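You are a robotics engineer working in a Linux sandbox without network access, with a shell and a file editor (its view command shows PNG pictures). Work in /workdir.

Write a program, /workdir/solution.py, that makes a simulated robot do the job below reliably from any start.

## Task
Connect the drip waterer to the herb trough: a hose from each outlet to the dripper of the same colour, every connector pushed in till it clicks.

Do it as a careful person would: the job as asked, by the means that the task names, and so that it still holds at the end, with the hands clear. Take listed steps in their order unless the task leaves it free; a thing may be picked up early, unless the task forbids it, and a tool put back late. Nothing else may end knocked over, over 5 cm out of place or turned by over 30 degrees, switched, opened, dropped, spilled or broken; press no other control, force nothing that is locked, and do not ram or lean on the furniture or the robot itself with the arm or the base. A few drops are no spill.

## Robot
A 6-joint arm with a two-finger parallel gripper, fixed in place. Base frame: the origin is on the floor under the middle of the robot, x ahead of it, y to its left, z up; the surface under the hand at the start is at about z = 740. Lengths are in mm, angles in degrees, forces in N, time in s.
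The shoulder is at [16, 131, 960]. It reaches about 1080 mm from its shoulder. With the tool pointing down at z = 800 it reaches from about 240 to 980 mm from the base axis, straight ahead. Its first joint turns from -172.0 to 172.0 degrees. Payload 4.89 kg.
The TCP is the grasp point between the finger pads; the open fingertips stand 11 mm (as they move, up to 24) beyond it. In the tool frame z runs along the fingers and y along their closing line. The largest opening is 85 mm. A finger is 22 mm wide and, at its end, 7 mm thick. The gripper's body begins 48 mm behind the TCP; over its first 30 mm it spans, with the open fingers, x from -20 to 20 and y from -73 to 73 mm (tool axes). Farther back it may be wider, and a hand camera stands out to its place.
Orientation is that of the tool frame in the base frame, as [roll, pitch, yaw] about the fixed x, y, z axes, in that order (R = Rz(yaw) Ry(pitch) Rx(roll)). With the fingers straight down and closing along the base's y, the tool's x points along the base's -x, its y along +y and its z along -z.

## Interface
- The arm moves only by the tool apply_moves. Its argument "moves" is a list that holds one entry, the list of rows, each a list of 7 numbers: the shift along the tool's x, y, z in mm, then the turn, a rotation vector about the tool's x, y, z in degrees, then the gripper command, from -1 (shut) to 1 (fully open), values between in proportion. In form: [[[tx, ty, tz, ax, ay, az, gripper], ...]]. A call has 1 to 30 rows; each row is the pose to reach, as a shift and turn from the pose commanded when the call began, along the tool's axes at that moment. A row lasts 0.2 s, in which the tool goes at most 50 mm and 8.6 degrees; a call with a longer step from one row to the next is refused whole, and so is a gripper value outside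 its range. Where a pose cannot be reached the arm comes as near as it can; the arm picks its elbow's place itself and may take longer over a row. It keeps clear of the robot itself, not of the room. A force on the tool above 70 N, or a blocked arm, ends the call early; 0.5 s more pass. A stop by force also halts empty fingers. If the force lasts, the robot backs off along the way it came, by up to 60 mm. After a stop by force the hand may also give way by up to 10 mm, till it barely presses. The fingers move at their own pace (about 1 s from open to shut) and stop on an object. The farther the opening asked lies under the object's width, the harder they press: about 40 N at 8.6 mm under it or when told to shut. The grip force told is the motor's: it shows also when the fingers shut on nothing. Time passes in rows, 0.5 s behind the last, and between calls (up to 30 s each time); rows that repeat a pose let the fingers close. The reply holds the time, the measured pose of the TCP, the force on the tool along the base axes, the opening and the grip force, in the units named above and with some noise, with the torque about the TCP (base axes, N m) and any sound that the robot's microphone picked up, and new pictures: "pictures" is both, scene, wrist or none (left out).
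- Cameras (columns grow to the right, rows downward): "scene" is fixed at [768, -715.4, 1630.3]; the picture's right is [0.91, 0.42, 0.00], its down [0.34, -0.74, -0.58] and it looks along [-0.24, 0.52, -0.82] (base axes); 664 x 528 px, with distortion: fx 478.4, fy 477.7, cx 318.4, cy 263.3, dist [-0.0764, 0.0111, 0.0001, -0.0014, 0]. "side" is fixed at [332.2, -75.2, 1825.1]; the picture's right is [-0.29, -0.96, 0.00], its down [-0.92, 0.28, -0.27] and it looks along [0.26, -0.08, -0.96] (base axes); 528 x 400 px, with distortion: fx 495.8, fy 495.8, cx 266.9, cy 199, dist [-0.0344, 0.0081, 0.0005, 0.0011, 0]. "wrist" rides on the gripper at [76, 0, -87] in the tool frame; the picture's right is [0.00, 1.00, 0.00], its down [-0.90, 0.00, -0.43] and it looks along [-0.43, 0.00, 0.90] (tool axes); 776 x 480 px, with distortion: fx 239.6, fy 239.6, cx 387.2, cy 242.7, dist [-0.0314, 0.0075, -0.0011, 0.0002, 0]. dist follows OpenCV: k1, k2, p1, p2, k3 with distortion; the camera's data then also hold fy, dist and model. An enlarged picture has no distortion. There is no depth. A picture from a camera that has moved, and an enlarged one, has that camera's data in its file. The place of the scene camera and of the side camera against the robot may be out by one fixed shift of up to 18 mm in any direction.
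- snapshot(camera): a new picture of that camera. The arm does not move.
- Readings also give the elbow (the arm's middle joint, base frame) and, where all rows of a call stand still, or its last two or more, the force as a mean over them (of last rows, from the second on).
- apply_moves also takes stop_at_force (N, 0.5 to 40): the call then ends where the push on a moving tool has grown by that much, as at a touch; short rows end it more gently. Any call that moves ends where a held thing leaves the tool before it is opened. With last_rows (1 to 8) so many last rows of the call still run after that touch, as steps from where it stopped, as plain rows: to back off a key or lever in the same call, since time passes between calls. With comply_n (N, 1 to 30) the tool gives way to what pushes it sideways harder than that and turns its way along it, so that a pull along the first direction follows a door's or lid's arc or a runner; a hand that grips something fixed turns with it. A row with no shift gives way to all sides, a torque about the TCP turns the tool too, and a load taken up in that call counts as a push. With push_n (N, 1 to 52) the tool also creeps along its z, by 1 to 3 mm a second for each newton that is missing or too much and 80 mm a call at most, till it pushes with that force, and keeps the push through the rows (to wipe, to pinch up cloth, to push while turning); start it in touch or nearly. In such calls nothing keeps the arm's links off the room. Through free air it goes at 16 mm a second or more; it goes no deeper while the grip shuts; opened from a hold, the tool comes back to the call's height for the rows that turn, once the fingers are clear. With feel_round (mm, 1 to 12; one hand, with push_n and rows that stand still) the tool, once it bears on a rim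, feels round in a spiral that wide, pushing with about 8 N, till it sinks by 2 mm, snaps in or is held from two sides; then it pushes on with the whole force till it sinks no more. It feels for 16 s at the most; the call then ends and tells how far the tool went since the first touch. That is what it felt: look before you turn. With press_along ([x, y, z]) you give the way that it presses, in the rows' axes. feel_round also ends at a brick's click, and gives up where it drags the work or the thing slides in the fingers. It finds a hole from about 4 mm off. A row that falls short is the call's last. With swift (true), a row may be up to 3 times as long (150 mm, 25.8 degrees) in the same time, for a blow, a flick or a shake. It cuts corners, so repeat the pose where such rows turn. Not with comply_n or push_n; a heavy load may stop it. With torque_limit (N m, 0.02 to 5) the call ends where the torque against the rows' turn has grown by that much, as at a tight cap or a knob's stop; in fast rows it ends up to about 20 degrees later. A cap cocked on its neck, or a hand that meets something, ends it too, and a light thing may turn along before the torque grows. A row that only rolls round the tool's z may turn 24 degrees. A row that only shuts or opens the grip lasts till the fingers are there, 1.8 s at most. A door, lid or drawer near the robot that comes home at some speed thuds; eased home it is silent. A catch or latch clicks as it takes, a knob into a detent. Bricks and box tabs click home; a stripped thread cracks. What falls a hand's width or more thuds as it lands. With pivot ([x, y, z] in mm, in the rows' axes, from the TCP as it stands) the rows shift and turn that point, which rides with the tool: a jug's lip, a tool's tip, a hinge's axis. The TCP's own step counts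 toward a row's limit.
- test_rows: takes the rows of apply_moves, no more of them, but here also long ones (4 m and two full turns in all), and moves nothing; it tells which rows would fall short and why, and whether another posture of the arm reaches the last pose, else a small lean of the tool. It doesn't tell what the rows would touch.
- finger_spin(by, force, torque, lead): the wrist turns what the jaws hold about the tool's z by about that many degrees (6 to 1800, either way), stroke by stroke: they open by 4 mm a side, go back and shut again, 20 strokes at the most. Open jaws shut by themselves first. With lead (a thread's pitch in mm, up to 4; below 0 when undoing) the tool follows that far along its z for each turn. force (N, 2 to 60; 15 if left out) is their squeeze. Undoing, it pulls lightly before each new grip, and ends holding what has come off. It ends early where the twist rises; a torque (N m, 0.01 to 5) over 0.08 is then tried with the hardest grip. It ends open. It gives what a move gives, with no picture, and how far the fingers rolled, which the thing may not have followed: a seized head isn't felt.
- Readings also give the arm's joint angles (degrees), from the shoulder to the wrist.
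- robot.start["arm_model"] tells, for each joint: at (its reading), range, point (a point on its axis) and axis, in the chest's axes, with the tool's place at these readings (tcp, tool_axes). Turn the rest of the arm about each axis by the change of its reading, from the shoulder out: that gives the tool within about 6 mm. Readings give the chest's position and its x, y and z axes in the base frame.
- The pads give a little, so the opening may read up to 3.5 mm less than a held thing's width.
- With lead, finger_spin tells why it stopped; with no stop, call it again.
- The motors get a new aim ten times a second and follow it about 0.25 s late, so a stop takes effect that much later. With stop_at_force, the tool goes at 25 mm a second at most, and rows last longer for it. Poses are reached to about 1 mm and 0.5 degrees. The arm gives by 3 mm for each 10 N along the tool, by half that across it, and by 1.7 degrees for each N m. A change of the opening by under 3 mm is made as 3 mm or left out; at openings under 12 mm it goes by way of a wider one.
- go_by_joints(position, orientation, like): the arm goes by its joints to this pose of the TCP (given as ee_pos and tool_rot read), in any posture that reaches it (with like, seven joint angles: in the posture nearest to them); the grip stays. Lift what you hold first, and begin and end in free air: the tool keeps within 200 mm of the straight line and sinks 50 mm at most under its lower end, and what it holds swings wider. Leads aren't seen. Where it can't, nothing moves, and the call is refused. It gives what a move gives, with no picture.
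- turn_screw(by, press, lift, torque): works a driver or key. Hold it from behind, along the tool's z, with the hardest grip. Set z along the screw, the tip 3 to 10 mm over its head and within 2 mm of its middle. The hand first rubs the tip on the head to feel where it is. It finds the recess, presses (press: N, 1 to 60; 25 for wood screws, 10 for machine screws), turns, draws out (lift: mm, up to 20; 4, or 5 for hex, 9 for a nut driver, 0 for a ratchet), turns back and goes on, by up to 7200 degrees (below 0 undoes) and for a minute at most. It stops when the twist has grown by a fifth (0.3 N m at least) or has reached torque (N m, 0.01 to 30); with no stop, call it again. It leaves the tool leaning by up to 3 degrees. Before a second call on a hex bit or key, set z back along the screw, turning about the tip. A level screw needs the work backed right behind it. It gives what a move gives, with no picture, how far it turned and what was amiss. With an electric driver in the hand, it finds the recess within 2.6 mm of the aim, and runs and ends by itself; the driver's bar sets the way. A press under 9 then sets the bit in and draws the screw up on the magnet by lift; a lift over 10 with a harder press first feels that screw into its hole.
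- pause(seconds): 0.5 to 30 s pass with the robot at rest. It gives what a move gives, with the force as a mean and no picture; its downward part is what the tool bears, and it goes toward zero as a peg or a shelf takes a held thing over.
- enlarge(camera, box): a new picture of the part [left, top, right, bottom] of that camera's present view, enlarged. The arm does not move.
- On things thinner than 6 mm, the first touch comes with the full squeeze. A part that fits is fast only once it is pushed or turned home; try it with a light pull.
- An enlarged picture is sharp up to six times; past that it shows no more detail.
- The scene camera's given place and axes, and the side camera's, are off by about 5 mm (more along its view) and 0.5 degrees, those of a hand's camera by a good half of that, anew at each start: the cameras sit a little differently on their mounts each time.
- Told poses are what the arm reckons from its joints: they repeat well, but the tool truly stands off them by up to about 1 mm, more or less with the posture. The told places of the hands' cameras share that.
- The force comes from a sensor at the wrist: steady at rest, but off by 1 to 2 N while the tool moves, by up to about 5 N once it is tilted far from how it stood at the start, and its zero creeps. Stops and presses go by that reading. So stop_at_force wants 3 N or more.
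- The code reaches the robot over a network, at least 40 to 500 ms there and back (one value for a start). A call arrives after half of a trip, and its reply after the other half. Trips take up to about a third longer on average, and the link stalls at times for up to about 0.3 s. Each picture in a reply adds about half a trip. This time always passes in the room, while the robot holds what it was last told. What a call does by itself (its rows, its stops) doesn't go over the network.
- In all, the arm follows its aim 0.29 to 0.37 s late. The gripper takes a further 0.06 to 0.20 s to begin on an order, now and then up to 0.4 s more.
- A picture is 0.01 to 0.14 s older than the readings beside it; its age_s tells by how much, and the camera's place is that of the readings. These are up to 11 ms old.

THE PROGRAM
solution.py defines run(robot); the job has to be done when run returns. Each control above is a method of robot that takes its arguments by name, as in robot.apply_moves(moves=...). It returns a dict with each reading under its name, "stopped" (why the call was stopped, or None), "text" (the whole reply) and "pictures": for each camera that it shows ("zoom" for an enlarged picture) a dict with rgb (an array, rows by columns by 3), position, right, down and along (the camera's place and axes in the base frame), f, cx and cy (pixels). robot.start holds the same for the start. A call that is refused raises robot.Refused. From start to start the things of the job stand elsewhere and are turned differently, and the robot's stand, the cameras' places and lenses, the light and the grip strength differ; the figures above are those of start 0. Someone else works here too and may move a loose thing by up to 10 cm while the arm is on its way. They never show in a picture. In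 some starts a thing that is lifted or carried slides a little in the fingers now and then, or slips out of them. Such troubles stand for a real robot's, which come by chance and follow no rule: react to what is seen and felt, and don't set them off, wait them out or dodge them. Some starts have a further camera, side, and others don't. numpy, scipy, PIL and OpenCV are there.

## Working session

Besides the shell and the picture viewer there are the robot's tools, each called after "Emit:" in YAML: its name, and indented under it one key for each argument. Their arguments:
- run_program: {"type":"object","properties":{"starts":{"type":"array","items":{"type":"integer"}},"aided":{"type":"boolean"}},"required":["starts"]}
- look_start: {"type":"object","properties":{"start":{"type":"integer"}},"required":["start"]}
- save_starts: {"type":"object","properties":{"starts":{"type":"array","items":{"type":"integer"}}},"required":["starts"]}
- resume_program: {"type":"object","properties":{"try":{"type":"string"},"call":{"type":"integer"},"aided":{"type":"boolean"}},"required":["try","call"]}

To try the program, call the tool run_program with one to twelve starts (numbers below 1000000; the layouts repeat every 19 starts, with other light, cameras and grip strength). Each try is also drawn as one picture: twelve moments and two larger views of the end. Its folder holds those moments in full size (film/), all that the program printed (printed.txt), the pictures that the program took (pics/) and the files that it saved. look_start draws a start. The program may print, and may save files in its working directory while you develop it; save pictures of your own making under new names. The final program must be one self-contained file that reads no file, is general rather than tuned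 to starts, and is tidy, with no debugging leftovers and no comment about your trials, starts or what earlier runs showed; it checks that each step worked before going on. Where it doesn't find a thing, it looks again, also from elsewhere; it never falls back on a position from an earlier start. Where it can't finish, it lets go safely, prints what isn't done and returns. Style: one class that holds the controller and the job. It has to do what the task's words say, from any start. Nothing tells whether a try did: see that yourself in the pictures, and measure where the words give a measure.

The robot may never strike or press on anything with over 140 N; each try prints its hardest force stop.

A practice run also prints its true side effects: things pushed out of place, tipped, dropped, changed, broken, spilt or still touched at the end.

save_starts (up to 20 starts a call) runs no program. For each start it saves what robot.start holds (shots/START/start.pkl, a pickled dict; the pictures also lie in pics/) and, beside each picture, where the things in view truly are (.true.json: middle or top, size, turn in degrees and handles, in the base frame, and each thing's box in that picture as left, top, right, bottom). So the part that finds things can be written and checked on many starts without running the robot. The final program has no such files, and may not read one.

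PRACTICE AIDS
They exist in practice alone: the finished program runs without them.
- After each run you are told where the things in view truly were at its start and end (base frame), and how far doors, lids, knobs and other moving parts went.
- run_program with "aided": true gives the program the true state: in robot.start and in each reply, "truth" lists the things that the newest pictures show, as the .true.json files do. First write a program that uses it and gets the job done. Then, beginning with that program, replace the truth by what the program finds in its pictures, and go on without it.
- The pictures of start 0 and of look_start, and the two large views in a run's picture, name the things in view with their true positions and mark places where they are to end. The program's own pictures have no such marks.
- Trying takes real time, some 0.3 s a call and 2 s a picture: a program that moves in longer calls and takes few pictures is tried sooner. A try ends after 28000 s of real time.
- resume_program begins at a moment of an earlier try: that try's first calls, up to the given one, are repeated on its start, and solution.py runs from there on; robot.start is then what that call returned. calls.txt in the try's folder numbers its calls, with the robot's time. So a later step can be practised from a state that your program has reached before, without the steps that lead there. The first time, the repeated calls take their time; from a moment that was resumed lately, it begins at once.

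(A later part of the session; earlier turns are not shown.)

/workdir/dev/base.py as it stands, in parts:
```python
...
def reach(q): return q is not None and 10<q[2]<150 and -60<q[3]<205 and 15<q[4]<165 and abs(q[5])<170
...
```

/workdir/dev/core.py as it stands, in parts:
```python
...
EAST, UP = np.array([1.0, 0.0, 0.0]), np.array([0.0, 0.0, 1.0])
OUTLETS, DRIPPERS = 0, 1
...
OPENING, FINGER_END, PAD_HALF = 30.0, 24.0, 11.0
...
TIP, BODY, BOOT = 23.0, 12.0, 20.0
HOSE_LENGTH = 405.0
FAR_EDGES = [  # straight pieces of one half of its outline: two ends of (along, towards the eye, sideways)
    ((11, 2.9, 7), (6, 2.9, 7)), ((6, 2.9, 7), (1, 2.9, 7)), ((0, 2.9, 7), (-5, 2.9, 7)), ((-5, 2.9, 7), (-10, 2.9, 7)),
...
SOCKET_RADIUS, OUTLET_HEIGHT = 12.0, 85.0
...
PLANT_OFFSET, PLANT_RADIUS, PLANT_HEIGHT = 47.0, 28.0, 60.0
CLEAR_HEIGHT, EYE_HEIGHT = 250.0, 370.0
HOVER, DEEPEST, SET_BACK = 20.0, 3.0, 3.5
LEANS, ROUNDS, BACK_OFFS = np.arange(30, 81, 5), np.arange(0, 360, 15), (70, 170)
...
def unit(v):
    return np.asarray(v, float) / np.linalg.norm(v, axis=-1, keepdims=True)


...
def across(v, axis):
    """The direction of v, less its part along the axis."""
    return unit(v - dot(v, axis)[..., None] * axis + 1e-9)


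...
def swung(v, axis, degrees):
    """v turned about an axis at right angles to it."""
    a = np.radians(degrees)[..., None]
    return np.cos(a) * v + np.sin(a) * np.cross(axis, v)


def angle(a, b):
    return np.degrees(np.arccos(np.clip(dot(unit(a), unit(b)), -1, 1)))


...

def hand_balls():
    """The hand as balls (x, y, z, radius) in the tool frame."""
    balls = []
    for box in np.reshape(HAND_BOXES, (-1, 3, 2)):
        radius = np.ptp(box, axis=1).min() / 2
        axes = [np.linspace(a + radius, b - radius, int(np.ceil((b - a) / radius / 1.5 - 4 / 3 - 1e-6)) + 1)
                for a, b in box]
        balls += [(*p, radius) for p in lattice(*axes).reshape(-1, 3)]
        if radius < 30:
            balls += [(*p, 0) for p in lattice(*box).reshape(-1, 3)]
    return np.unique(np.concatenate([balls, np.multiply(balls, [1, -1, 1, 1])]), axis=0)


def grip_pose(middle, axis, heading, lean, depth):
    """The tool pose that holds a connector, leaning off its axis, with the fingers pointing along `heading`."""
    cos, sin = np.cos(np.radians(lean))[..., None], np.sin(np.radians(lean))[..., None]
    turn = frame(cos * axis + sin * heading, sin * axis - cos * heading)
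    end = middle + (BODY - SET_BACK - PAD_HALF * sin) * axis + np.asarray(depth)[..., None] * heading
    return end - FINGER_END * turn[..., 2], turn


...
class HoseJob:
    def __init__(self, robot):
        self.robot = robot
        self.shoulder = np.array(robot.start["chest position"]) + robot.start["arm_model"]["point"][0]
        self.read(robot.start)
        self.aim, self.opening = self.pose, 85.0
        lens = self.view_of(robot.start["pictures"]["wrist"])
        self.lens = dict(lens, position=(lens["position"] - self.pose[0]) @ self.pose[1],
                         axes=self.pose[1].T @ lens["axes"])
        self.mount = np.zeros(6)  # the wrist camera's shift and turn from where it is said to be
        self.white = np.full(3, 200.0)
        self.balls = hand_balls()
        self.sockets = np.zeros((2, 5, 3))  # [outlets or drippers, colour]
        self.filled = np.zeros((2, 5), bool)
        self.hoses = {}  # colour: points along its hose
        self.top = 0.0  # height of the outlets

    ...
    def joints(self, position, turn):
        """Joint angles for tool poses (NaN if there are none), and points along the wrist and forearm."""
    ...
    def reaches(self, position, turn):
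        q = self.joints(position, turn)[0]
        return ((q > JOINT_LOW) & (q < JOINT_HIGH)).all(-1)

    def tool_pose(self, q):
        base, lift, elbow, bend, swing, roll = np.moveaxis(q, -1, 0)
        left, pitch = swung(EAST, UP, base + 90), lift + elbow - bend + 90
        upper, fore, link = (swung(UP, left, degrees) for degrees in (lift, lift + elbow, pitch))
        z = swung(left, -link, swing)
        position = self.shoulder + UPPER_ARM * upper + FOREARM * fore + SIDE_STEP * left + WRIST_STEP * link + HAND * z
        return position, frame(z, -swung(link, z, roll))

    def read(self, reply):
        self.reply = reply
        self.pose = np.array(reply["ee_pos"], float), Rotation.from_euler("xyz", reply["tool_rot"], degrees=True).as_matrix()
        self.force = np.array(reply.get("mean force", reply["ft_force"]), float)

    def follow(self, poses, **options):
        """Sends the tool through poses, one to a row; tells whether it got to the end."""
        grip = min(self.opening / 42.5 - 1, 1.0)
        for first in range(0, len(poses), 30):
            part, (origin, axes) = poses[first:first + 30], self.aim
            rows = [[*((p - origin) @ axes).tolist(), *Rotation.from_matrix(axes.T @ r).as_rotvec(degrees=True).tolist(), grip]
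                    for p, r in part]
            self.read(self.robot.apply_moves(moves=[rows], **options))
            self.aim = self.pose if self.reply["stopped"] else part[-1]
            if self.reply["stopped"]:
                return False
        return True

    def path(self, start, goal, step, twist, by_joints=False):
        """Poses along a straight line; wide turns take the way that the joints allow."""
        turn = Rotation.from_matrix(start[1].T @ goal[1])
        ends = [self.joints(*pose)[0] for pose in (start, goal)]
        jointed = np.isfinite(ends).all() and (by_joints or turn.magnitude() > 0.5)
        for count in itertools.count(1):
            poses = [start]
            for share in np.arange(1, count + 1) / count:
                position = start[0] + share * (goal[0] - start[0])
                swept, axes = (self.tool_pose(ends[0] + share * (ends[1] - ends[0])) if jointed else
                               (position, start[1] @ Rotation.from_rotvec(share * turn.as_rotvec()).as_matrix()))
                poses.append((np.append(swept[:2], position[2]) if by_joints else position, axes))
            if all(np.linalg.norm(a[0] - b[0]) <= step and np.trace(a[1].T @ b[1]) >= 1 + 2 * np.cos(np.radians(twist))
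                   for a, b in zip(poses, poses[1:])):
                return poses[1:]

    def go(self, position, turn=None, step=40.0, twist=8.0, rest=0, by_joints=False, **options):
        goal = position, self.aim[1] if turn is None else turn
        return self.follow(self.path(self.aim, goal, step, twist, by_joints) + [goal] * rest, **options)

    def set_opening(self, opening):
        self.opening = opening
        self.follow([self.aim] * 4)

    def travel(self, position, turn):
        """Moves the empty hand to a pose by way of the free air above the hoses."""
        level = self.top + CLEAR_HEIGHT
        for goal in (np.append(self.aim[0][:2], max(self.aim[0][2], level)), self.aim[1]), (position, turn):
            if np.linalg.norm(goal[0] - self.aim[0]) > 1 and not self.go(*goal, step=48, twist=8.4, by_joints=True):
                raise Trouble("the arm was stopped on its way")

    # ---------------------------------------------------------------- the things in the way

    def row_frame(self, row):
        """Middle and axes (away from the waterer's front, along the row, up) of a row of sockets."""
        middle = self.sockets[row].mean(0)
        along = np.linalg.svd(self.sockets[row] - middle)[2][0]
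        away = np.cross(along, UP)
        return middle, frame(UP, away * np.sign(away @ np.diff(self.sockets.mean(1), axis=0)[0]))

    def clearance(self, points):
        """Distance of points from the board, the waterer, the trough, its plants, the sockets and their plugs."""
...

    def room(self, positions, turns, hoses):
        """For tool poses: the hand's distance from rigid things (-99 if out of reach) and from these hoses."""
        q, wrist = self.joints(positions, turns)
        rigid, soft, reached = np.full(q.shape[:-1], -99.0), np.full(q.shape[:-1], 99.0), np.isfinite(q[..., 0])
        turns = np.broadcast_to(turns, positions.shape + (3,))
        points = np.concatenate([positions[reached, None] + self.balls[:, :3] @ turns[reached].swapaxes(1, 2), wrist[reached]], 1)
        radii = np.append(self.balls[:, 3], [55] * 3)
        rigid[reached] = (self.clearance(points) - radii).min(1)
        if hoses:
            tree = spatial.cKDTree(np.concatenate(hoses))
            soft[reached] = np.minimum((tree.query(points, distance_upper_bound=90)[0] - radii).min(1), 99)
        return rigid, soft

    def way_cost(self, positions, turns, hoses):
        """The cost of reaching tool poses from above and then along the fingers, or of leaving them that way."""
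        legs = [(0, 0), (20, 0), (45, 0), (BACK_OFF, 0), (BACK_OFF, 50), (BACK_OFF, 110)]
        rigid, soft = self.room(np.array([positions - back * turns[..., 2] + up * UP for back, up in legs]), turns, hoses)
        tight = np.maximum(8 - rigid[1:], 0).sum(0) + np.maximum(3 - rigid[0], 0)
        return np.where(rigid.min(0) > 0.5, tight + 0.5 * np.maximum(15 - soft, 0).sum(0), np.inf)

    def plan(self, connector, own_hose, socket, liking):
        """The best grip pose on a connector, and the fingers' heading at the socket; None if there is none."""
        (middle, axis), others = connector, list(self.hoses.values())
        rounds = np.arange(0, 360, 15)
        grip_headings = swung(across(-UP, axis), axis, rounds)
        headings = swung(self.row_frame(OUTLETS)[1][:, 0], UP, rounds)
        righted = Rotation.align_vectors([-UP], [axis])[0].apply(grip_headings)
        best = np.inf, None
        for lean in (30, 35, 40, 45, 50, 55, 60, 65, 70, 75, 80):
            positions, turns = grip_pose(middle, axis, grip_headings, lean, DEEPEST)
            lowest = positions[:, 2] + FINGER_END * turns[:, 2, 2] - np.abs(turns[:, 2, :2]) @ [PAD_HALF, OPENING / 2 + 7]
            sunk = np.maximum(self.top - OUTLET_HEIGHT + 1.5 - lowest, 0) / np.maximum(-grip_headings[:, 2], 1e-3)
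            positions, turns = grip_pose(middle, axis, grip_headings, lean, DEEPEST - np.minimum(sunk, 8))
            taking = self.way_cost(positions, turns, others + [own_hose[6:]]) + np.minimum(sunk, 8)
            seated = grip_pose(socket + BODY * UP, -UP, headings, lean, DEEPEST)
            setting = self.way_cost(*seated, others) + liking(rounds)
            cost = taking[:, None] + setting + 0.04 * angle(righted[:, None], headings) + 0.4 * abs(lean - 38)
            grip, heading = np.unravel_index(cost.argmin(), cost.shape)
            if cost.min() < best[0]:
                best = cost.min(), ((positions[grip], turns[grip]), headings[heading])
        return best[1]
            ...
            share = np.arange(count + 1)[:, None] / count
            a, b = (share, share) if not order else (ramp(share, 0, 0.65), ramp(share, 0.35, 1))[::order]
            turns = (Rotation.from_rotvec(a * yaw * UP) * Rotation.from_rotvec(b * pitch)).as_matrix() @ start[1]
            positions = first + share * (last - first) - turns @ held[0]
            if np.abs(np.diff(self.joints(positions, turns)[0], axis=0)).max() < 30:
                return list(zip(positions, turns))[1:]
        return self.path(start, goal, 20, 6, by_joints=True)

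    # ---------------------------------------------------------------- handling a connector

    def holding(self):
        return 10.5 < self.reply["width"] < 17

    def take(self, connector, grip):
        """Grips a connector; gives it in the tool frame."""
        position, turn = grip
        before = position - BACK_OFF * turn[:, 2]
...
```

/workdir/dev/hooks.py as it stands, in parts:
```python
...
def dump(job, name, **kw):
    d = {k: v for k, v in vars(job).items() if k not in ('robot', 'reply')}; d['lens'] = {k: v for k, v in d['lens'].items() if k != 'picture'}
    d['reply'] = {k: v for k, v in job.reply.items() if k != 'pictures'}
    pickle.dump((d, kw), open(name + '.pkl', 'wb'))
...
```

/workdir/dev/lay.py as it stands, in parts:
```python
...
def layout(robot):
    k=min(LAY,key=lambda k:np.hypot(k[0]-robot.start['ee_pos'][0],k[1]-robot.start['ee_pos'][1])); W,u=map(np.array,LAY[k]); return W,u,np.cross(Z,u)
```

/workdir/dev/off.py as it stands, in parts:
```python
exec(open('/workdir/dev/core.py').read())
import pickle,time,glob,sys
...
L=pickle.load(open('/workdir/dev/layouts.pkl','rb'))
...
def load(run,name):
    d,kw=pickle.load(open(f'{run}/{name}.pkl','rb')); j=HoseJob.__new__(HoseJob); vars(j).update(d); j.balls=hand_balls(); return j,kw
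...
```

```bash
cd /workdir; python3 - <<'E'
s=open('dev/core.py').read()
def cut(a,b,new):
    global s
    i=s.index(a); k=s.index(b,i); s=s[:i]+new+s[k:]
cut('    def read(','    # ---------------------------------------------------------------- the things in the way','''    def read(self, reply):
        self.reply = reply
        self.pose = np.array(reply["ee_pos"], float), Rotation.from_euler("xyz", reply["tool_rot"], degrees=True).as_matrix()
        self.force = np.array(reply.get("mean force", reply["ft_force"]), float)
        self.clicks += any(line.startswith("heard") and ("snap" in line or "click" in line) for line in reply["text"].splitlines())

    def follow(self, poses, **options):
        """Sends the tool through poses, one to a row; tells whether it got to the end."""
        grip = min(self.opening / 42.5 - 1, 1.0)
        for first in range(0, len(poses), 30):
            part, (origin, axes) = poses[first:first + 30], self.aim
            rows = [[*((p - origin) @ axes).tolist(), *Rotation.from_matrix(axes.T @ r).as_rotvec(degrees=True).tolist(), grip]
                    for p, r in part]
            self.read(self.robot.apply_moves(moves=[rows], **options))
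            if self.reply["stopped"] or "out of reach" in self.reply["text"]:
                self.aim = self.pose
                return False
            self.aim = part[-1]
        return True

    def go(self, position, turn=None, step=40.0, rest=0, **options):
        """Moves the tool along a straight line, then holds still for some rows."""
        goal = position, self.aim[1] if turn is None else turn
        return self.follow(paced(straight(self.aim, goal), step) + [goal] * rest, **options)

    def settle(self):
        """Comes to rest in free air, so that the next move starts from the measured pose."""
        self.follow([self.aim] * 2)
        self.aim = self.pose

    def set_opening(self, opening):
        self.opening = opening
        self.follow([self.aim] * 4)

    def highest(self, position, turn):
        """The pose raised towards the free air above the hoses, as far as the arm reaches."""
        above = position + np.arange(0, max(self.top + CLEAR_HEIGHT - position[2], 0) + 5, 10)[:, None] * UP
        return above[max(np.cumprod(self.reaches(above, turn)).sum() - 1, 0)], turn

    def sweep(self, start, goal):
        """The way between two high poses that the joints allow, kept high and within reach."""
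        first, last = (self.joints(*pose)[0] for pose in (start, goal))
        if np.isnan(first + last).any():
            return straight(start, goal)

        def way(lift, inward):
            def poses(share):
                positions, turns = self.tool_pose(first + share * (last - first))
                middle = np.minimum(1, 4 * np.minimum(share, 1 - share))
                line = start[0][2] + share * (goal[0][2] - start[0][2])
                wanted = line + middle * np.maximum(self.top + CLEAR_HEIGHT - line, 0)
                return (positions + lift * np.maximum(wanted - positions[:, 2:], 0) * UP
                        + inward * middle * across(self.shoulder - positions, UP)), turns
            return poses

        ways = [way(lift, inward) for lift in (1, 0.7, 0.4, 0) for inward in (0, 50, -50, 100, -100)]
        return max(ways, key=lambda poses: self.reaches(*poses(np.linspace(0, 1, 40)[:, None])).sum())

    def travel(self, position, turn):
        """Moves the empty hand to a pose by way of the free air above the hoses."""
        self.go(*self.highest(*self.aim), step=48)
        return self.follow(paced(self.sweep(self.aim, (position, turn)), 48))

''')
cut('def hand_balls(','def hand_balls(','''def straight(start, goal):
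    """The straight way between two poses, as a function of the share of it that is done."""
    turn = Rotation.from_matrix(start[1].T @ goal[1]).as_rotvec()
    return lambda share: (start[0] + share * (goal[0] - start[0]), start[1] @ Rotation.from_rotvec(share * turn).as_matrix())


def paced(way, step, twist=8.0):
    """Poses along a way, at most `step` mm and `twist` degrees apart."""
    share = np.linspace(0, 1, 400)
    positions, turns = way(share[:, None])
    turned = np.degrees(Rotation.from_matrix(turns[:-1].swapaxes(1, 2) @ turns[1:]).magnitude())
    rows = np.append(0, np.cumsum(np.maximum(np.linalg.norm(np.diff(positions, axis=0), axis=1) / step, turned / twist) + 1e-9))
    return list(zip(*way(np.interp(np.linspace(0, rows[-1], int(rows[-1]) + 2)[1:], rows, share)[:, None])))


''')
cut('    def room(','    # ---------------------------------------------------------------- handling a connector','''    def room(self, positions, turns, hoses):
        """For tool poses: the arm's distance from rigid things (NaN if out of reach) and from these hoses."""
        reached = self.reaches(positions, turns)
        rigid, soft = np.full(reached.shape, np.nan), np.full(reached.shape, 99.0)
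        positions, turns = positions[reached], np.broadcast_to(turns, reached.shape + (3, 3))[reached]
        points = np.concatenate([positions[:, None] + self.balls[:, :3] @ turns.swapaxes(1, 2), self.joints(positions, turns)[1]], 1)
        radii = np.append(self.balls[:, 3], [55, 55, 55, 48, 48])
        gaps = points[..., 2] - self.top - PLANT_HEIGHT - 5
        low = gaps - radii < 10
        gaps[low] = self.clearance(points[low])
        rigid[reached] = (gaps - radii).min(1)
        if hoses:
            tree = spatial.cKDTree(np.concatenate(hoses)[::2])
            soft[reached] = np.minimum((tree.query(points, distance_upper_bound=70)[0] - radii).min(1), 99)
        return rigid, soft

    def way_costs(self, positions, turns, hoses):
        """What it costs to reach and leave tool poses, for each length of backing off along the fingers."""
        def leg(back, up, margin=8):
            rigid, soft = self.room(positions - back * turns[..., 2] + up * UP, turns, hoses)
            cost = np.where(rigid > 0.5, np.maximum(margin - rigid, 0), np.inf) + 0.3 * np.maximum(12 - soft, 0)
            return np.where(np.isnan(rigid) & (up > 60), 2, cost)

        shared = leg(0, 0, margin=3)
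        positions = np.where(np.isfinite(shared)[..., None], positions, np.nan)
        shared = shared + sum(leg(back, up) for back, up in ((20, 0), (45, 0), (70, 0), (0, 45), (0, 100), (0, 160)))
        return np.array([shared + 0.01 * back + sum(leg(part, 0) for part in range(back, 70, -50))
                         + sum(leg(back, up) for up in range(50, 250 - back, 60)) for back in BACK_OFFS])

    def backed_off(self, pose, hoses):
        """The pose drawn back along the fingers to where the hand is free to rise."""
        back = BACK_OFFS[self.way_costs(pose[0][None], pose[1][None], hoses).argmin()]
        return pose[0] - back * pose[1][:, 2], pose[1]

    def grips(self, connector, hoses):
        """Places, turns and costs [lean, way round] of the tool poses that hold a connector."""
        middle, axis = connector
        headings = swung(across(-UP + 1e-3 * EAST, axis), axis, ROUNDS)
        positions, turns = grip_pose(middle, axis, headings, LEANS[:, None], DEEPEST)
        lowest = positions[..., 2] + FINGER_END * turns[..., 2, 2] - np.abs(turns[..., 2, :2]) @ [PAD_HALF, OPENING / 2 + 7]
        raised = np.clip((self.top - OUTLET_HEIGHT + 1 - lowest) / np.maximum(-headings[:, 2], 1e-3), 0, 8)
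        positions = positions - raised[..., None] * headings
        return positions, turns, self.way_costs(positions, turns, hoses).min(0) + raised + 0.2 * np.abs(LEANS - 38)[:, None]

    def best_pair(self, grips, seats, extra=0.0):
        """(Cost, grip pose, pose at the socket) of the best two poses of the same lean."""
        first, last = (self.joints(*poses[:2])[0] for poses in (grips, seats))
        turned = np.degrees(np.arccos(np.clip((np.einsum("lgij,lsij->lgs", grips[1], seats[1]) - 1) / 2, -1, 1)))
        moved = np.nan_to_num(np.abs(first[:, :, None] - last[:, None]).sum(-1))
        cost = grips[2][:, :, None] + seats[2][:, None] + 0.03 * turned + 0.015 * moved + extra
        lean, grip, seat = np.unravel_index(cost.argmin(), cost.shape)
        return cost.min(), (grips[0][lean, grip], grips[1][lean, grip]), (seats[0][lean, seat], seats[1][lean, seat])

    def landing_costs(self, socket, ways):
        """How awkward a hose's free end is to take, if the hose springs from a socket in each of these ways."""
        places = (socket + np.multiply.outer([70, LANDING, 105], ways)) * [1, 1, 0] + (self.top - OUTLET_HEIGHT + TIP) * UP
        poses = grip_pose(places[..., None, None, :], -UP, swung(EAST, UP, ROUNDS), np.array([[30], [45]]), DEEPEST)
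        rigid, soft = self.room(*poses, list(self.hoses.values()))
        middle, axes = self.row_frame(OUTLETS)
        cost = 25 / (1 + ((rigid > 2) & (soft > 0)).sum((2, 3))) + 0.5 * np.maximum((middle - places) @ axes[:, 0], 0)
        if self.hoses:
            below = spatial.cKDTree(np.concatenate(list(self.hoses.values()))[:, :2]).query(places[..., :2])[0]
            cost += 0.3 * np.maximum(40 - below, 0)
        return cost.mean(0)

    def plan_first(self, colour):
        """Chooses a loose connector and its socket so that the hose's other end lands where it can be taken."""
        arches, plans = list(self.hoses.values()), []
        nearest = sorted(self.spares, key=lambda spare: np.linalg.norm(spare[0][0] - self.sockets[:, colour].mean(0)))
        grips = [self.grips(connector, arches + [hose[6:]]) for connector, hose in nearest]
        for row, socket in enumerate(self.sockets[:, colour]):
            seats = self.grips((socket + BODY * UP, -UP), arches)
            ways = seats[1][0, :, :, 1]
            landings = self.landing_costs(socket, ways)
            for (connector, hose), grip in zip(nearest, grips):
                dragged = np.linspace(hose[-1], socket + LANDING * ways, 20) * [1, 1, 0] + (self.top - 50) * UP
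                cost = landings + 0.05 * np.linalg.norm(dragged[-1] - dragged[0], axis=1) + 15 * (self.clearance(dragged).min(0) < 0)
                side = (grip[1][..., 1] @ (hose[-1] - connector[0]))[..., None]
                plans.append((*self.best_pair(grip, seats, np.where(side > 0, cost, np.roll(cost, len(ROUNDS) // 2))), row, connector, hose))
        return min(plans, key=lambda plan: plan[0])

    def plan_second(self, colour, row, connector):
        """Chooses how to take a hose's free end and hold it at its socket, clear of the arch that the hose will make."""
        others = [hose for other, hose in self.hoses.items() if other != colour]
        start, end = self.sockets[[1 - row, row], colour] + (BODY + BOOT) * UP
        round_ = np.linspace(0, 0.85 * np.pi, 50)[:, None]
        arch = start + (end - start) * (1 - np.cos(round_)) / 2 + 0.36 * HOSE_LENGTH * np.sin(round_) * UP
        grips = self.grips(connector, others + [self.hoses[colour][:-6]])
        return self.best_pair(grips, self.grips((self.sockets[row, colour] + BODY * UP, -UP), others + [arch]))

    def carry_way(self, start, goal, held):
        """The way that takes a held connector straight to a goal, yawing the short way round if the joints allow."""
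        pitch = Rotation.align_vectors([goal[1] @ held[1]], [start[1] @ held[1]])[0].as_rotvec()
        yaw = Rotation.from_matrix(goal[1] @ (Rotation.from_rotvec(pitch).as_matrix() @ start[1]).T).as_rotvec()[2]
        first, last = (position + turn @ held[0] for position, turn in (start, goal))
        for yaw in yaw, yaw - np.copysign(2 * np.pi, yaw):
            def way(share):
                turns = (Rotation.from_rotvec(share * yaw * UP) * Rotation.from_rotvec(share * pitch)).as_matrix() @ start[1]
                return first + share * (last - first) - turns @ held[0], turns
            poses = way(np.linspace(0, 1, 60)[:, None])
            if self.reaches(*poses).all() and np.abs(np.diff(self.joints(*poses)[0], axis=0)).max() < 30:
                return way
        return None

''')
s=s.replace('HOSE_LENGTH = 405.0','HOSE_LENGTH = 405.0\nLANDING = 88.0  # how far from a plugged end the hose sets its free end down')
s=s.replace('''        self.read(robot.start)''','''        self.clicks = 0
        self.read(robot.start)''')
s=s.replace('''        self.top = 0.0  # height''','''        self.spares = []  # (connector, points along its hose) for the ends of the loose hoses
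        self.top = 0.0  # height''')
open('dev/core.py','w').write(s)
E
cat > dev/t9.py <<'E'
exec(open('/workdir/dev/off.py').read())
def mk(s):
    W,u,v=L[s]; d=pickle.load(open(f'/workdir/shots/{s}/start.pkl','rb')); R=type('R',(),{'start':d}); j=HoseJob(R)
    P=lambda a,b,z:W*[1,1,0]+a*u+b*v+z*Z
    j.sockets=np.array([[P(0,b,834) for b in (-40,40,-80,80,0)],[P(160,b,836) for b in (-140,-70,0,70,140)]]); j.top=835.
    for a,b in ((404,364),(324,284),(244,204),(-221,-261),(-311,-351)):
        for p,q in ((a,b),(b,a)):
            h=np.array([P(x,p,754) for x in range(-6,170,6)]+[P(175+20*np.sin(t),(p+q)/2+(p-q)/2*np.cos(t),754) for t in np.linspace(0,np.pi,10)]+[P(x,q,754) for x in range(168,-7,-6)])
            j.spares.append(((P(-26,p,757),-u),h))
    return j,W,u,v,P
if __name__=='__main__':
  for s in map(int,sys.argv[1:]):
    j,W,u,v,P=mk(s); hd=lambda a:int(round(np.degrees(np.arctan2(a@v,a@u)))); out=f'L{s:2d} '; t=time.time()
    for c in range(5):
        cost,grip,seat,row,con,hose=j.plan_first(c)
        if not np.isfinite(cost): out+=' NONE'; break
        f=seat[1][:,1]*np.sign(grip[1][:,1]@(hose[-1]-con[0])); S=j.sockets[row,c]
        out+=f'| {"byprg"[c]} {"OD"[row]} v{(con[0]-W)@v:.0f} l{angle(grip[1][:,2],con[1]):.0f} h{hd(seat[1][:,2])} f{hd(f)} c{cost:.0f}'
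        j.spares=[x for x in j.spares if np.linalg.norm(x[0][0]-con[0])>1 and np.linalg.norm(x[0][0]-hose[-1])>25]; j.filled[row,c]=True
        B=(S+88*f)*[1,1,0]+772*Z; ax=unit(-Z-.3*f); t_=np.linspace(0,1,68)[:,None]; a,b=S+32*Z,B-20*ax
        j.hoses[c]=(1-t_)**3*a+3*t_*(1-t_)**2*(a+200*Z+20*f)+3*t_**2*(1-t_)*(b-300*ax)+t_**3*b
        cost,grip,seat=j.plan_second(c,1-row,(B,ax)); out+=f' > l{angle(grip[1][:,2],ax):.0f} g{hd(grip[1][:,2])} h{hd(seat[1][:,2])} c{cost:.0f} '
        j.filled[:,c]=True; a,b=j.sockets[:,c]+32*Z; r=np.linspace(0,np.pi,68)[:,None]; j.hoses[c]=a+(b-a)*(1-np.cos(r))/2+146*np.sin(r)*Z
    print(out,'%.0fs'%(time.time()-t),flush=True)
E
(python3 dev/t9.py 0 1 2 3 4 5 6 7 8 9 > /tmp/a.txt 2>&1 &  python3 dev/t9.py 10 11 12 13 14 15 16 17 18 > /tmp/b.txt 2>&1; wait); cat /tmp/a.txt /tmp/b.txt
```

```text
L 0 | b D v-221 l45 h-17 f-107 c27 > l40 g-11 h-32 c13 | y O v244 l40 h178 f88 c32 > l35 g-92 h-17 c53 | p O v-311 l50 h13 f-77 c33 > l45 g1 h-32 c27 | r O v324 l40 h178 f88 c28 > l40 g169 h-32 c42 | g D v364 l40 h-17 f73 c31 > l40 g-8 h-2 c17  17s
L 1 | b D v-221 l40 h-14 f-104 c25 > l40 g-22 h-59 c11 | y O v284 l40 h-14 f76 c41 > l40 g-81 h31 c61 | p O v-311 l40 h46 f-44 c31 > l40 g38 h-29 c33 | r O v204 l45 h-44 f46 c26 > l50 g-43 h-29 c29 | g D v364 l40 h-14 f76 c31 > l40 g-33 h-14 c23  13s
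L 2 | b D v-221 l70 h4 f-86 c37 > l40 g-5 h-26 c9 | y O v204 l50 h-11 f79 c37 > l35 g-91 h-11 c57 | p O v-311 l75 h19 f-71 c42 > l40 g10 h-26 c35 | r O v284 l45 h-11 f79 c31 > l45 g-14 h-26 c32 | g D v364 l55 h-11 f79 c34 > l40 g-3 h4 c13  10s
L 3 | b D v-221 l40 h-2 f-92 c25 > l40 g-11 h-47 c12 | y O v204 l45 h-32 f58 c39 > l30 g-122 h-17 c73 | p O v-311 l40 h43 f-47 c34 > l45 g31 h-32 c29 | r O v284 l40 h-47 f43 c29 > l55 g-44 h-32 c26 | g D v364 l45 h-17 f73 c33 > l40 g-36 h-17 c24  12s
L 4 | b D v-221 l70 h3 f-87 c35 > l40 g-6 h-27 c9 | y O v204 l45 h-12 f78 c34 > l35 g-91 h-12 c56 | p O v-311 l75 h18 f-72 c38 > l40 g9 h-27 c34 | r O v284 l40 h-12 f78 c26 > l45 g0 h-27 c32 | g D v364 l40 h-12 f78 c30 > l40 g-3 h3 c13  13s
L 5 | b D v-221 l65 h2 f-88 c33 > l40 g-7 h-28 c9 | y O v204 l45 h-13 f77 c34 > l35 g-92 h-13 c56 | p O v-311 l75 h32 f-58 c39 > l40 g24 h-28 c34 | r O v284 l45 h-13 f77 c27 > l45 g0 h-28 c32 | g D v364 l50 h-13 f77 c32 > l40 g-4 h2 c13  13s
L 6 | b D v-221 l40 h-3 f-93 c25 > l40 g-11 h-78 c14 | y O v244 l30 h177 f87 c38 > l35 g-82 h-18 c56 | p O v-311 l50 h42 f-48 c33 > l45 g30 h-33 c29 | r O v284 l40 h-48 f42 c33 > l50 g-47 h-33 c28 | g D v364 l45 h-18 f72 c32 > l50 g-31 h-93 c45  11s
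L 7 | b O v-261 l40 h-165 f-75 c35 > l30 g-75 h0 cinf | y O v244 l40 h150 f60 c41 > l30 g59 h0 cinf | p O v-311 l65 h60 f-30 c48 > l40 g65 h-30 c42 | r O v284 l60 h-45 f45 c36 > l45 g-48 h-30 c38 | g D v364 l40 h-15 f75 c34 > l50 g-29 h-90 c47  15s
L 8 | b D v-221 l50 h-18 f-108 c27 > l40 g-12 h-33 c9 | y O v244 l40 h177 f87 c32 > l35 g-93 h-18 c55 | p O v-311 l60 h12 f-78 c33 > l45 g0 h-33 c27 | r O v284 l40 h-33 f57 c27 > l50 g-47 h-33 c29 | g D v364 l45 h-18 f72 c32 > l40 g-24 h-3 c16  17s
L 9 | b D v-221 l55 h-25 f-115 c28 > l40 g-20 h-40 c9 | y O v244 l35 h170 f80 c34 > l40 g-77 h20 c58 | p O v-311 l65 h20 f-70 c34 > l40 g11 h-25 c38 | r O v284 l40 h-40 f50 c28 > l50 g-54 h-25 c31 | g D v364 l40 h-10 f80 c30 > l40 g-1 h5 c15  14s
L10 | b D v-221 l40 h-1 f-91 c26 > l40 g66 h59 c15 | y O v244 l40 h179 f89 c32 > l35 g-91 h-16 c53 | p O v-311 l40 h29 f-61 c30 > l45 g16 h-31 c29 | r O v324 l40 h179 f89 c27 > l40 g-68 h-31 c36 | g D v364 l40 h-16 f74 c31 > l45 g-32 h-91 c46  18s
L11 | b D v-221 l55 h-28 f-118 c33 > l40 g-22 h-43 c9 | y O v204 l45 h-13 f77 c36 > l35 g-92 h-13 c56 | p O v-311 l70 h32 f-58 c36 > l40 g23 h-28 c33 | r O v284 l45 h-13 f77 c31 > l45 g-15 h-28 c31 | g D v364 l55 h-13 f77 c36 > l40 g-19 h2 c13  12s
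L12 | b D v-221 l40 h-1 f-91 c25 > l40 g-10 h-46 c12 | y O v204 l45 h-31 f59 c38 > l30 g-121 h-16 c70 | p O v-311 l70 h44 f-46 c38 > l45 g32 h-31 c29 | r O v284 l45 h-31 f59 c28 > l55 g-29 h-31 c28 | g D v364 l45 h-16 f74 c33 > l40 g-35 h-16 c26  11s
L13 | b D v-221 l60 h-4 f-94 c38 > l40 g1 h-19 c9 | y O v204 l45 h-4 f86 c34 > l40 g-71 h26 c55 | p O v-311 l70 h11 f-79 c41 > l50 g10 h-34 c29 | r O v284 l40 h-19 f71 c26 > l45 g-7 h-19 c48 | g D v364 l40 h-4 f86 c32 > l40 g4 h11 c13  12s
L14 | b D v-221 l50 h-15 f-105 c27 > l40 g-10 h-45 c10 | y O v244 l40 h180 f90 c32 > l35 g-91 h-15 c53 | p O v-311 l60 h15 f-75 c33 > l45 g2 h-30 c28 | r O v324 l40 h180 f90 c27 > l45 g12 h-30 c34 | g D v364 l40 h-15 f75 c31 > l40 g-7 h0 c17  11s
L15 | b D v-221 l50 h-12 f-102 c28 > l40 g-20 h-57 c11 | y O v244 l40 h-177 f93 c34 > l35 g-87 h-12 c56 | p O v-311 l60 h18 f-72 c33 > l40 g10 h-27 c35 | r O v324 l40 h-177 f93 c29 > l45 g16 h-27 c35 | g D v364 l40 h-12 f78 c30 > l40 g-3 h3 c17  13s
L16 | b D v-221 l40 h-4 f-94 c25 > l40 g-12 h-49 c10 | y O v204 l45 h-34 f56 c37 > l30 g-124 h-19 c82 | p O v-311 l40 h11 f-79 c31 > l45 g-1 h-34 c27 | r O v284 l45 h-34 f56 c28 > l55 g-31 h-34 c26 | g D v364 l50 h-19 f71 c34 > l40 g-38 h-4 c20  12s
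L17 | b D v-221 l50 h-12 f-102 c28 > l40 g-21 h-57 c11 | y O v244 l40 h168 f78 c32 > l35 g-91 h-12 c57 | p O v-311 l65 h3 f-87 c33 > l40 g-6 h-27 c34 | r O v324 l40 h-177 f93 c28 > l45 g16 h-27 c37 | g D v364 l40 h-12 f78 c30 > l40 g-3 h3 c17  17s
L18 | b D v-221 l40 h-3 f-93 c25 > l40 g-12 h-48 c12 | y O v204 l45 h-33 f57 c39 > l30 g-123 h-18 c74 | p O v-311 l55 h57 f-33 c39 > l45 g45 h-33 c30 | r O v284 l45 h-33 f57 c28 > l55 g-30 h-33 c28 | g D v364 l45 h-18 f72 c33 > l40 g-37 h-18 c27  17s
```

```bash
cd /workdir; cat > dev/x3.py <<'E'
def run(robot):
    W,u,v=layout(robot); job=HoseJob(robot); out=[]; rng=np.random.default_rng(1)
    for n in range(500):
        S=W*[1,1,0]+rng.uniform(-20,170)*u+rng.uniform(-230,230)*v+rng.choice([772,848,950,1050])*Z
        p,R=grip_pose(S,-Z,swung(u,Z,np.array(rng.uniform(-90,90))),rng.uniform(28,65),0)
        q=job.joints(p,R)[0]
        if not np.isfinite(q).all() or (job.reaches(p,R) and q[3]<190 and q[2]<140 and q[1]>0): continue
        o,A=job.aim; row=[*((p-o)@A).tolist(),*Rotation.from_matrix(A.T@R).as_rotvec(degrees=True).tolist(),1]
        try: t=robot.test_rows(moves=[[row]])['text']
        except robot.Refused as e: t=str(e)
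        out.append((q,t))
    pickle.dump(out,open('rows.pkl','wb'))
E
cat dev/core.py dev/hooks.py dev/lay.py dev/x3.py > solution.py
```

```text
(no output)
```

Emit:
run_program:
  starts: [7]
  aided: true

```text
start 7: the program ran to its end; ended at 17 s after 395 calls; force stops 0; side effects: none; picture: runs/009_start7/film.png
truly, at the start (base frame, mm): drip hose middle [483.0, 441.0, 754.0]; hose connector middle [365.0, 460.0, 757.0], turned -90.0 degrees; hose connector middle [365.0, 420.0, 757.0], turned -90.0 degrees; drip hose middle [483.0, 361.0, 754.0]; hose connector middle [365.0, 380.0, 757.0], turned -90.0 degrees; hose connector middle [365.0, 340.0, 757.0], turned -90.0 degrees; drip hose middle [484.0, 281.0, 754.0]; hose connector middle [365.0, 300.0, 757.0], turned -90.0 degrees; hose connector middle [366.0, 260.0, 757.0], turned -90.0 degrees; drip hose middle [486.0, -184.0, 754.0]; hose connector middle [367.0, -165.0, 757.0], turned -90.0 degrees; hose connector middle [367.0, -205.0, 757.0], turned -90.0 degrees; drip hose middle [486.0, -274.0, 754.0]; hose connector middle [368.0, -255.0, 757.0], turned -90.0 degrees; hose connector middle [368.0, -295.0, 757.0], turned -90.0 degrees; herb trough middle [581.0, 56.0, 822.0], turned -90.0 degrees
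truly, at the end (base frame, mm): drip hose middle [483.0, 441.0, 754.0]; hose connector middle [365.0, 460.0, 757.0], turned -90.0 degrees; hose connector middle [365.0, 420.0, 757.0], turned -90.0 degrees; drip hose middle [483.0, 361.0, 754.0]; hose connector middle [365.0, 380.0, 757.0], turned -90.0 degrees; hose connector middle [365.0, 340.0, 757.0], turned -90.0 degrees; drip hose middle [484.0, 281.0, 754.0]; hose connector middle [365.0, 300.0, 757.0], turned -90.0 degrees; hose connector middle [366.0, 260.0, 757.0], turned -90.0 degrees; drip hose middle [486.0, -184.0, 754.0]; hose connector middle [367.0, -165.0, 757.0], turned -90.0 degrees; hose connector middle [367.0, -205.0, 757.0], turned -90.0 degrees; drip hose middle [486.0, -274.0, 754.0]; hose connector middle [368.0, -255.0, 757.0], turned -90.0 degrees; hose connector middle [368.0, -295.0, 757.0], turned -90.0 degrees; herb trough middle [581.0, 56.0, 822.0], turned -90.0 degrees
```

```bash
cd /workdir; python3 - <<'E'
import pickle,numpy as np,re,cv2,collections
o=pickle.load(open('runs/009_start7/rows.pkl','rb'))
def kind(t):
    m=re.search(r'row 1: ([^;(]*)',t); return m.group(1).strip() if m else 'ok'
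print(collections.Counter(kind(t) for q,t in o))
seen=set()
for q,t in o:
    if kind(t) not in seen: seen.add(kind(t)); print(q.round(),t[:330].replace('\n',' | '))
im=np.full((500,1500,3),255,np.uint8); ks=sorted(seen,key=lambda k:k!='ok'); print(ks)
cols=[(0,160,0),(0,0,255),(255,0,0),(255,0,255),(0,160,255),(0,0,0)]
for n,(a,b,ra,rb) in enumerate(((3,2,(150,290),(90,180)),(1,2,(-50,70),(90,180)),(3,4,(150,290),(0,180)))):
    X=lambda x:int(n*500+30+(x-ra[0])/(ra[1]-ra[0])*460); Y=lambda y:int(480-(y-rb[0])/(rb[1]-rb[0])*460)
    for x in range(ra[0],ra[1],20): cv2.line(im,(X(x),20),(X(x),480),(220,220,220)); cv2.putText(im,str(x),(X(x)-10,495),0,.4,0)
    for y in range(rb[0],rb[1],10): cv2.line(im,(n*500+30,Y(y)),(n*500+490,Y(y)),(220,220,220)); cv2.putText(im,str(y),(n*500,Y(y)),0,.4,0)
    for q,t in o: cv2.circle(im,(X(q[a]),Y(q[b])),3,cols[ks.index(kind(t))%6],-1)
cv2.imwrite('/tmp/m.png',im)
E
```

```text
Counter({'ok': 323, "the arm would meet the robot's body": 72})
[ -6.  24. 141. 167.  51. -86.] every row is in reach
[-20.  60. 163. 267. 104.  14.] would fall short: row 1 (row 1: the arm would meet the robot's body; short by 69.0 mm and 14.0 degrees; no clear posture reaches the last pose from here; it does with the tool turned by [-8.0, 7.0, -11.0] degrees about the base axes)
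['ok', "the arm would meet the robot's body"]
```

View /tmp/m.png

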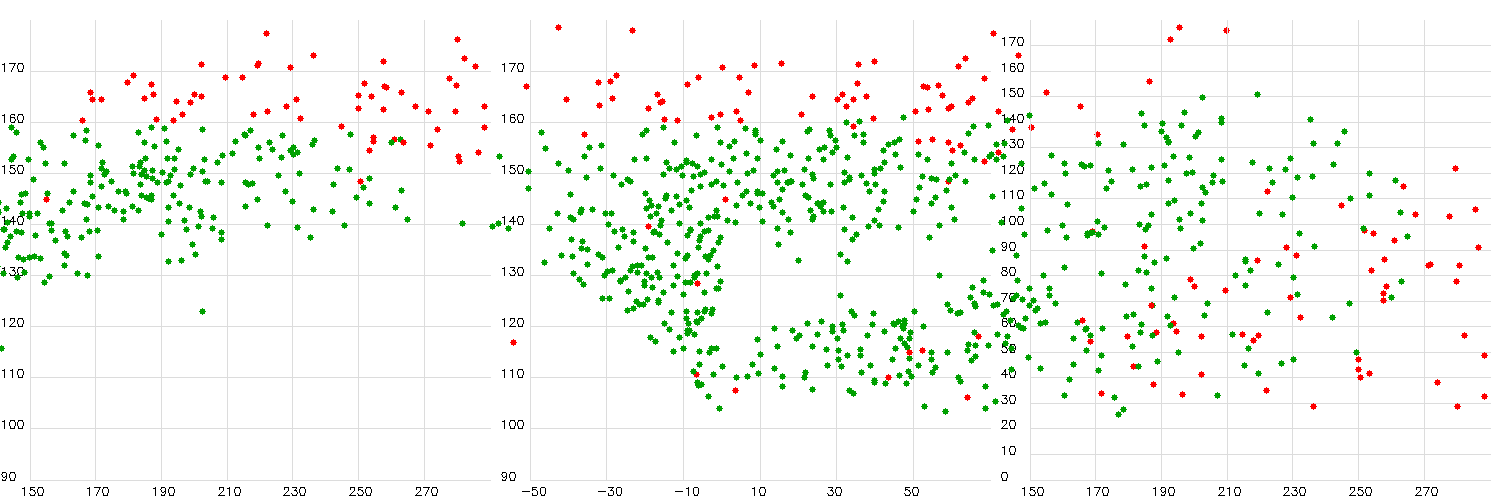

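```bash
cd /workdir; python3 - <<'E'
import pickle,numpy as np
o=pickle.load(open('runs/009_start7/rows.pkl','rb'))
for q,t in o:
    if 'short' in t and q[2]<158 and q[3]<248: print(q.round(),t[20:110])
ok=np.array([q for q,t in o if 'short' not in t]); print(ok.min(0).round(),ok.max(0).round())
print(np.round(ok[(ok[:,1]<-8)&(ok[:,0]>15)][:,:2]).tolist())
E
```

```text
[ 21.  -6. 128. 131. 148.  79.] w 1 (row 1: the arm would meet the robot's body; short by 4.0 mm and 2.0 degrees; no clear
[-103.  -69.  153.   48.   41. -134.] w 1 (row 1: the arm would meet the robot's body; short by 15.0 mm and 4.0 degrees; no clea
[ -2. -19. 140. 133. 149.  76.] w 1 (row 1: the arm would meet the robot's body; short by 12.0 mm and 6.0 degrees; no clea
[-78. -91. 157.  60.  35. -97.] w 1 (row 1: the arm would meet the robot's body; short by 45.0 mm and 11.0 degrees; no cle
[ 25.   1. 145. 155. 152.  79.] w 1 (row 1: the arm would meet the robot's body; short by 17.0 mm and 6.0 degrees; no clea
[-107.  -68.  104.   48.   26. -149.] [ 45.  61. 159. 265. 151. 124.]
[[40.0, -19.0], [24.0, -13.0], [18.0, -12.0], [20.0, -17.0], [16.0, -23.0], [26.0, -8.0], [25.0, -14.0], [15.0, -12.0], [18.0, -34.0], [24.0, -16.0]]
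```

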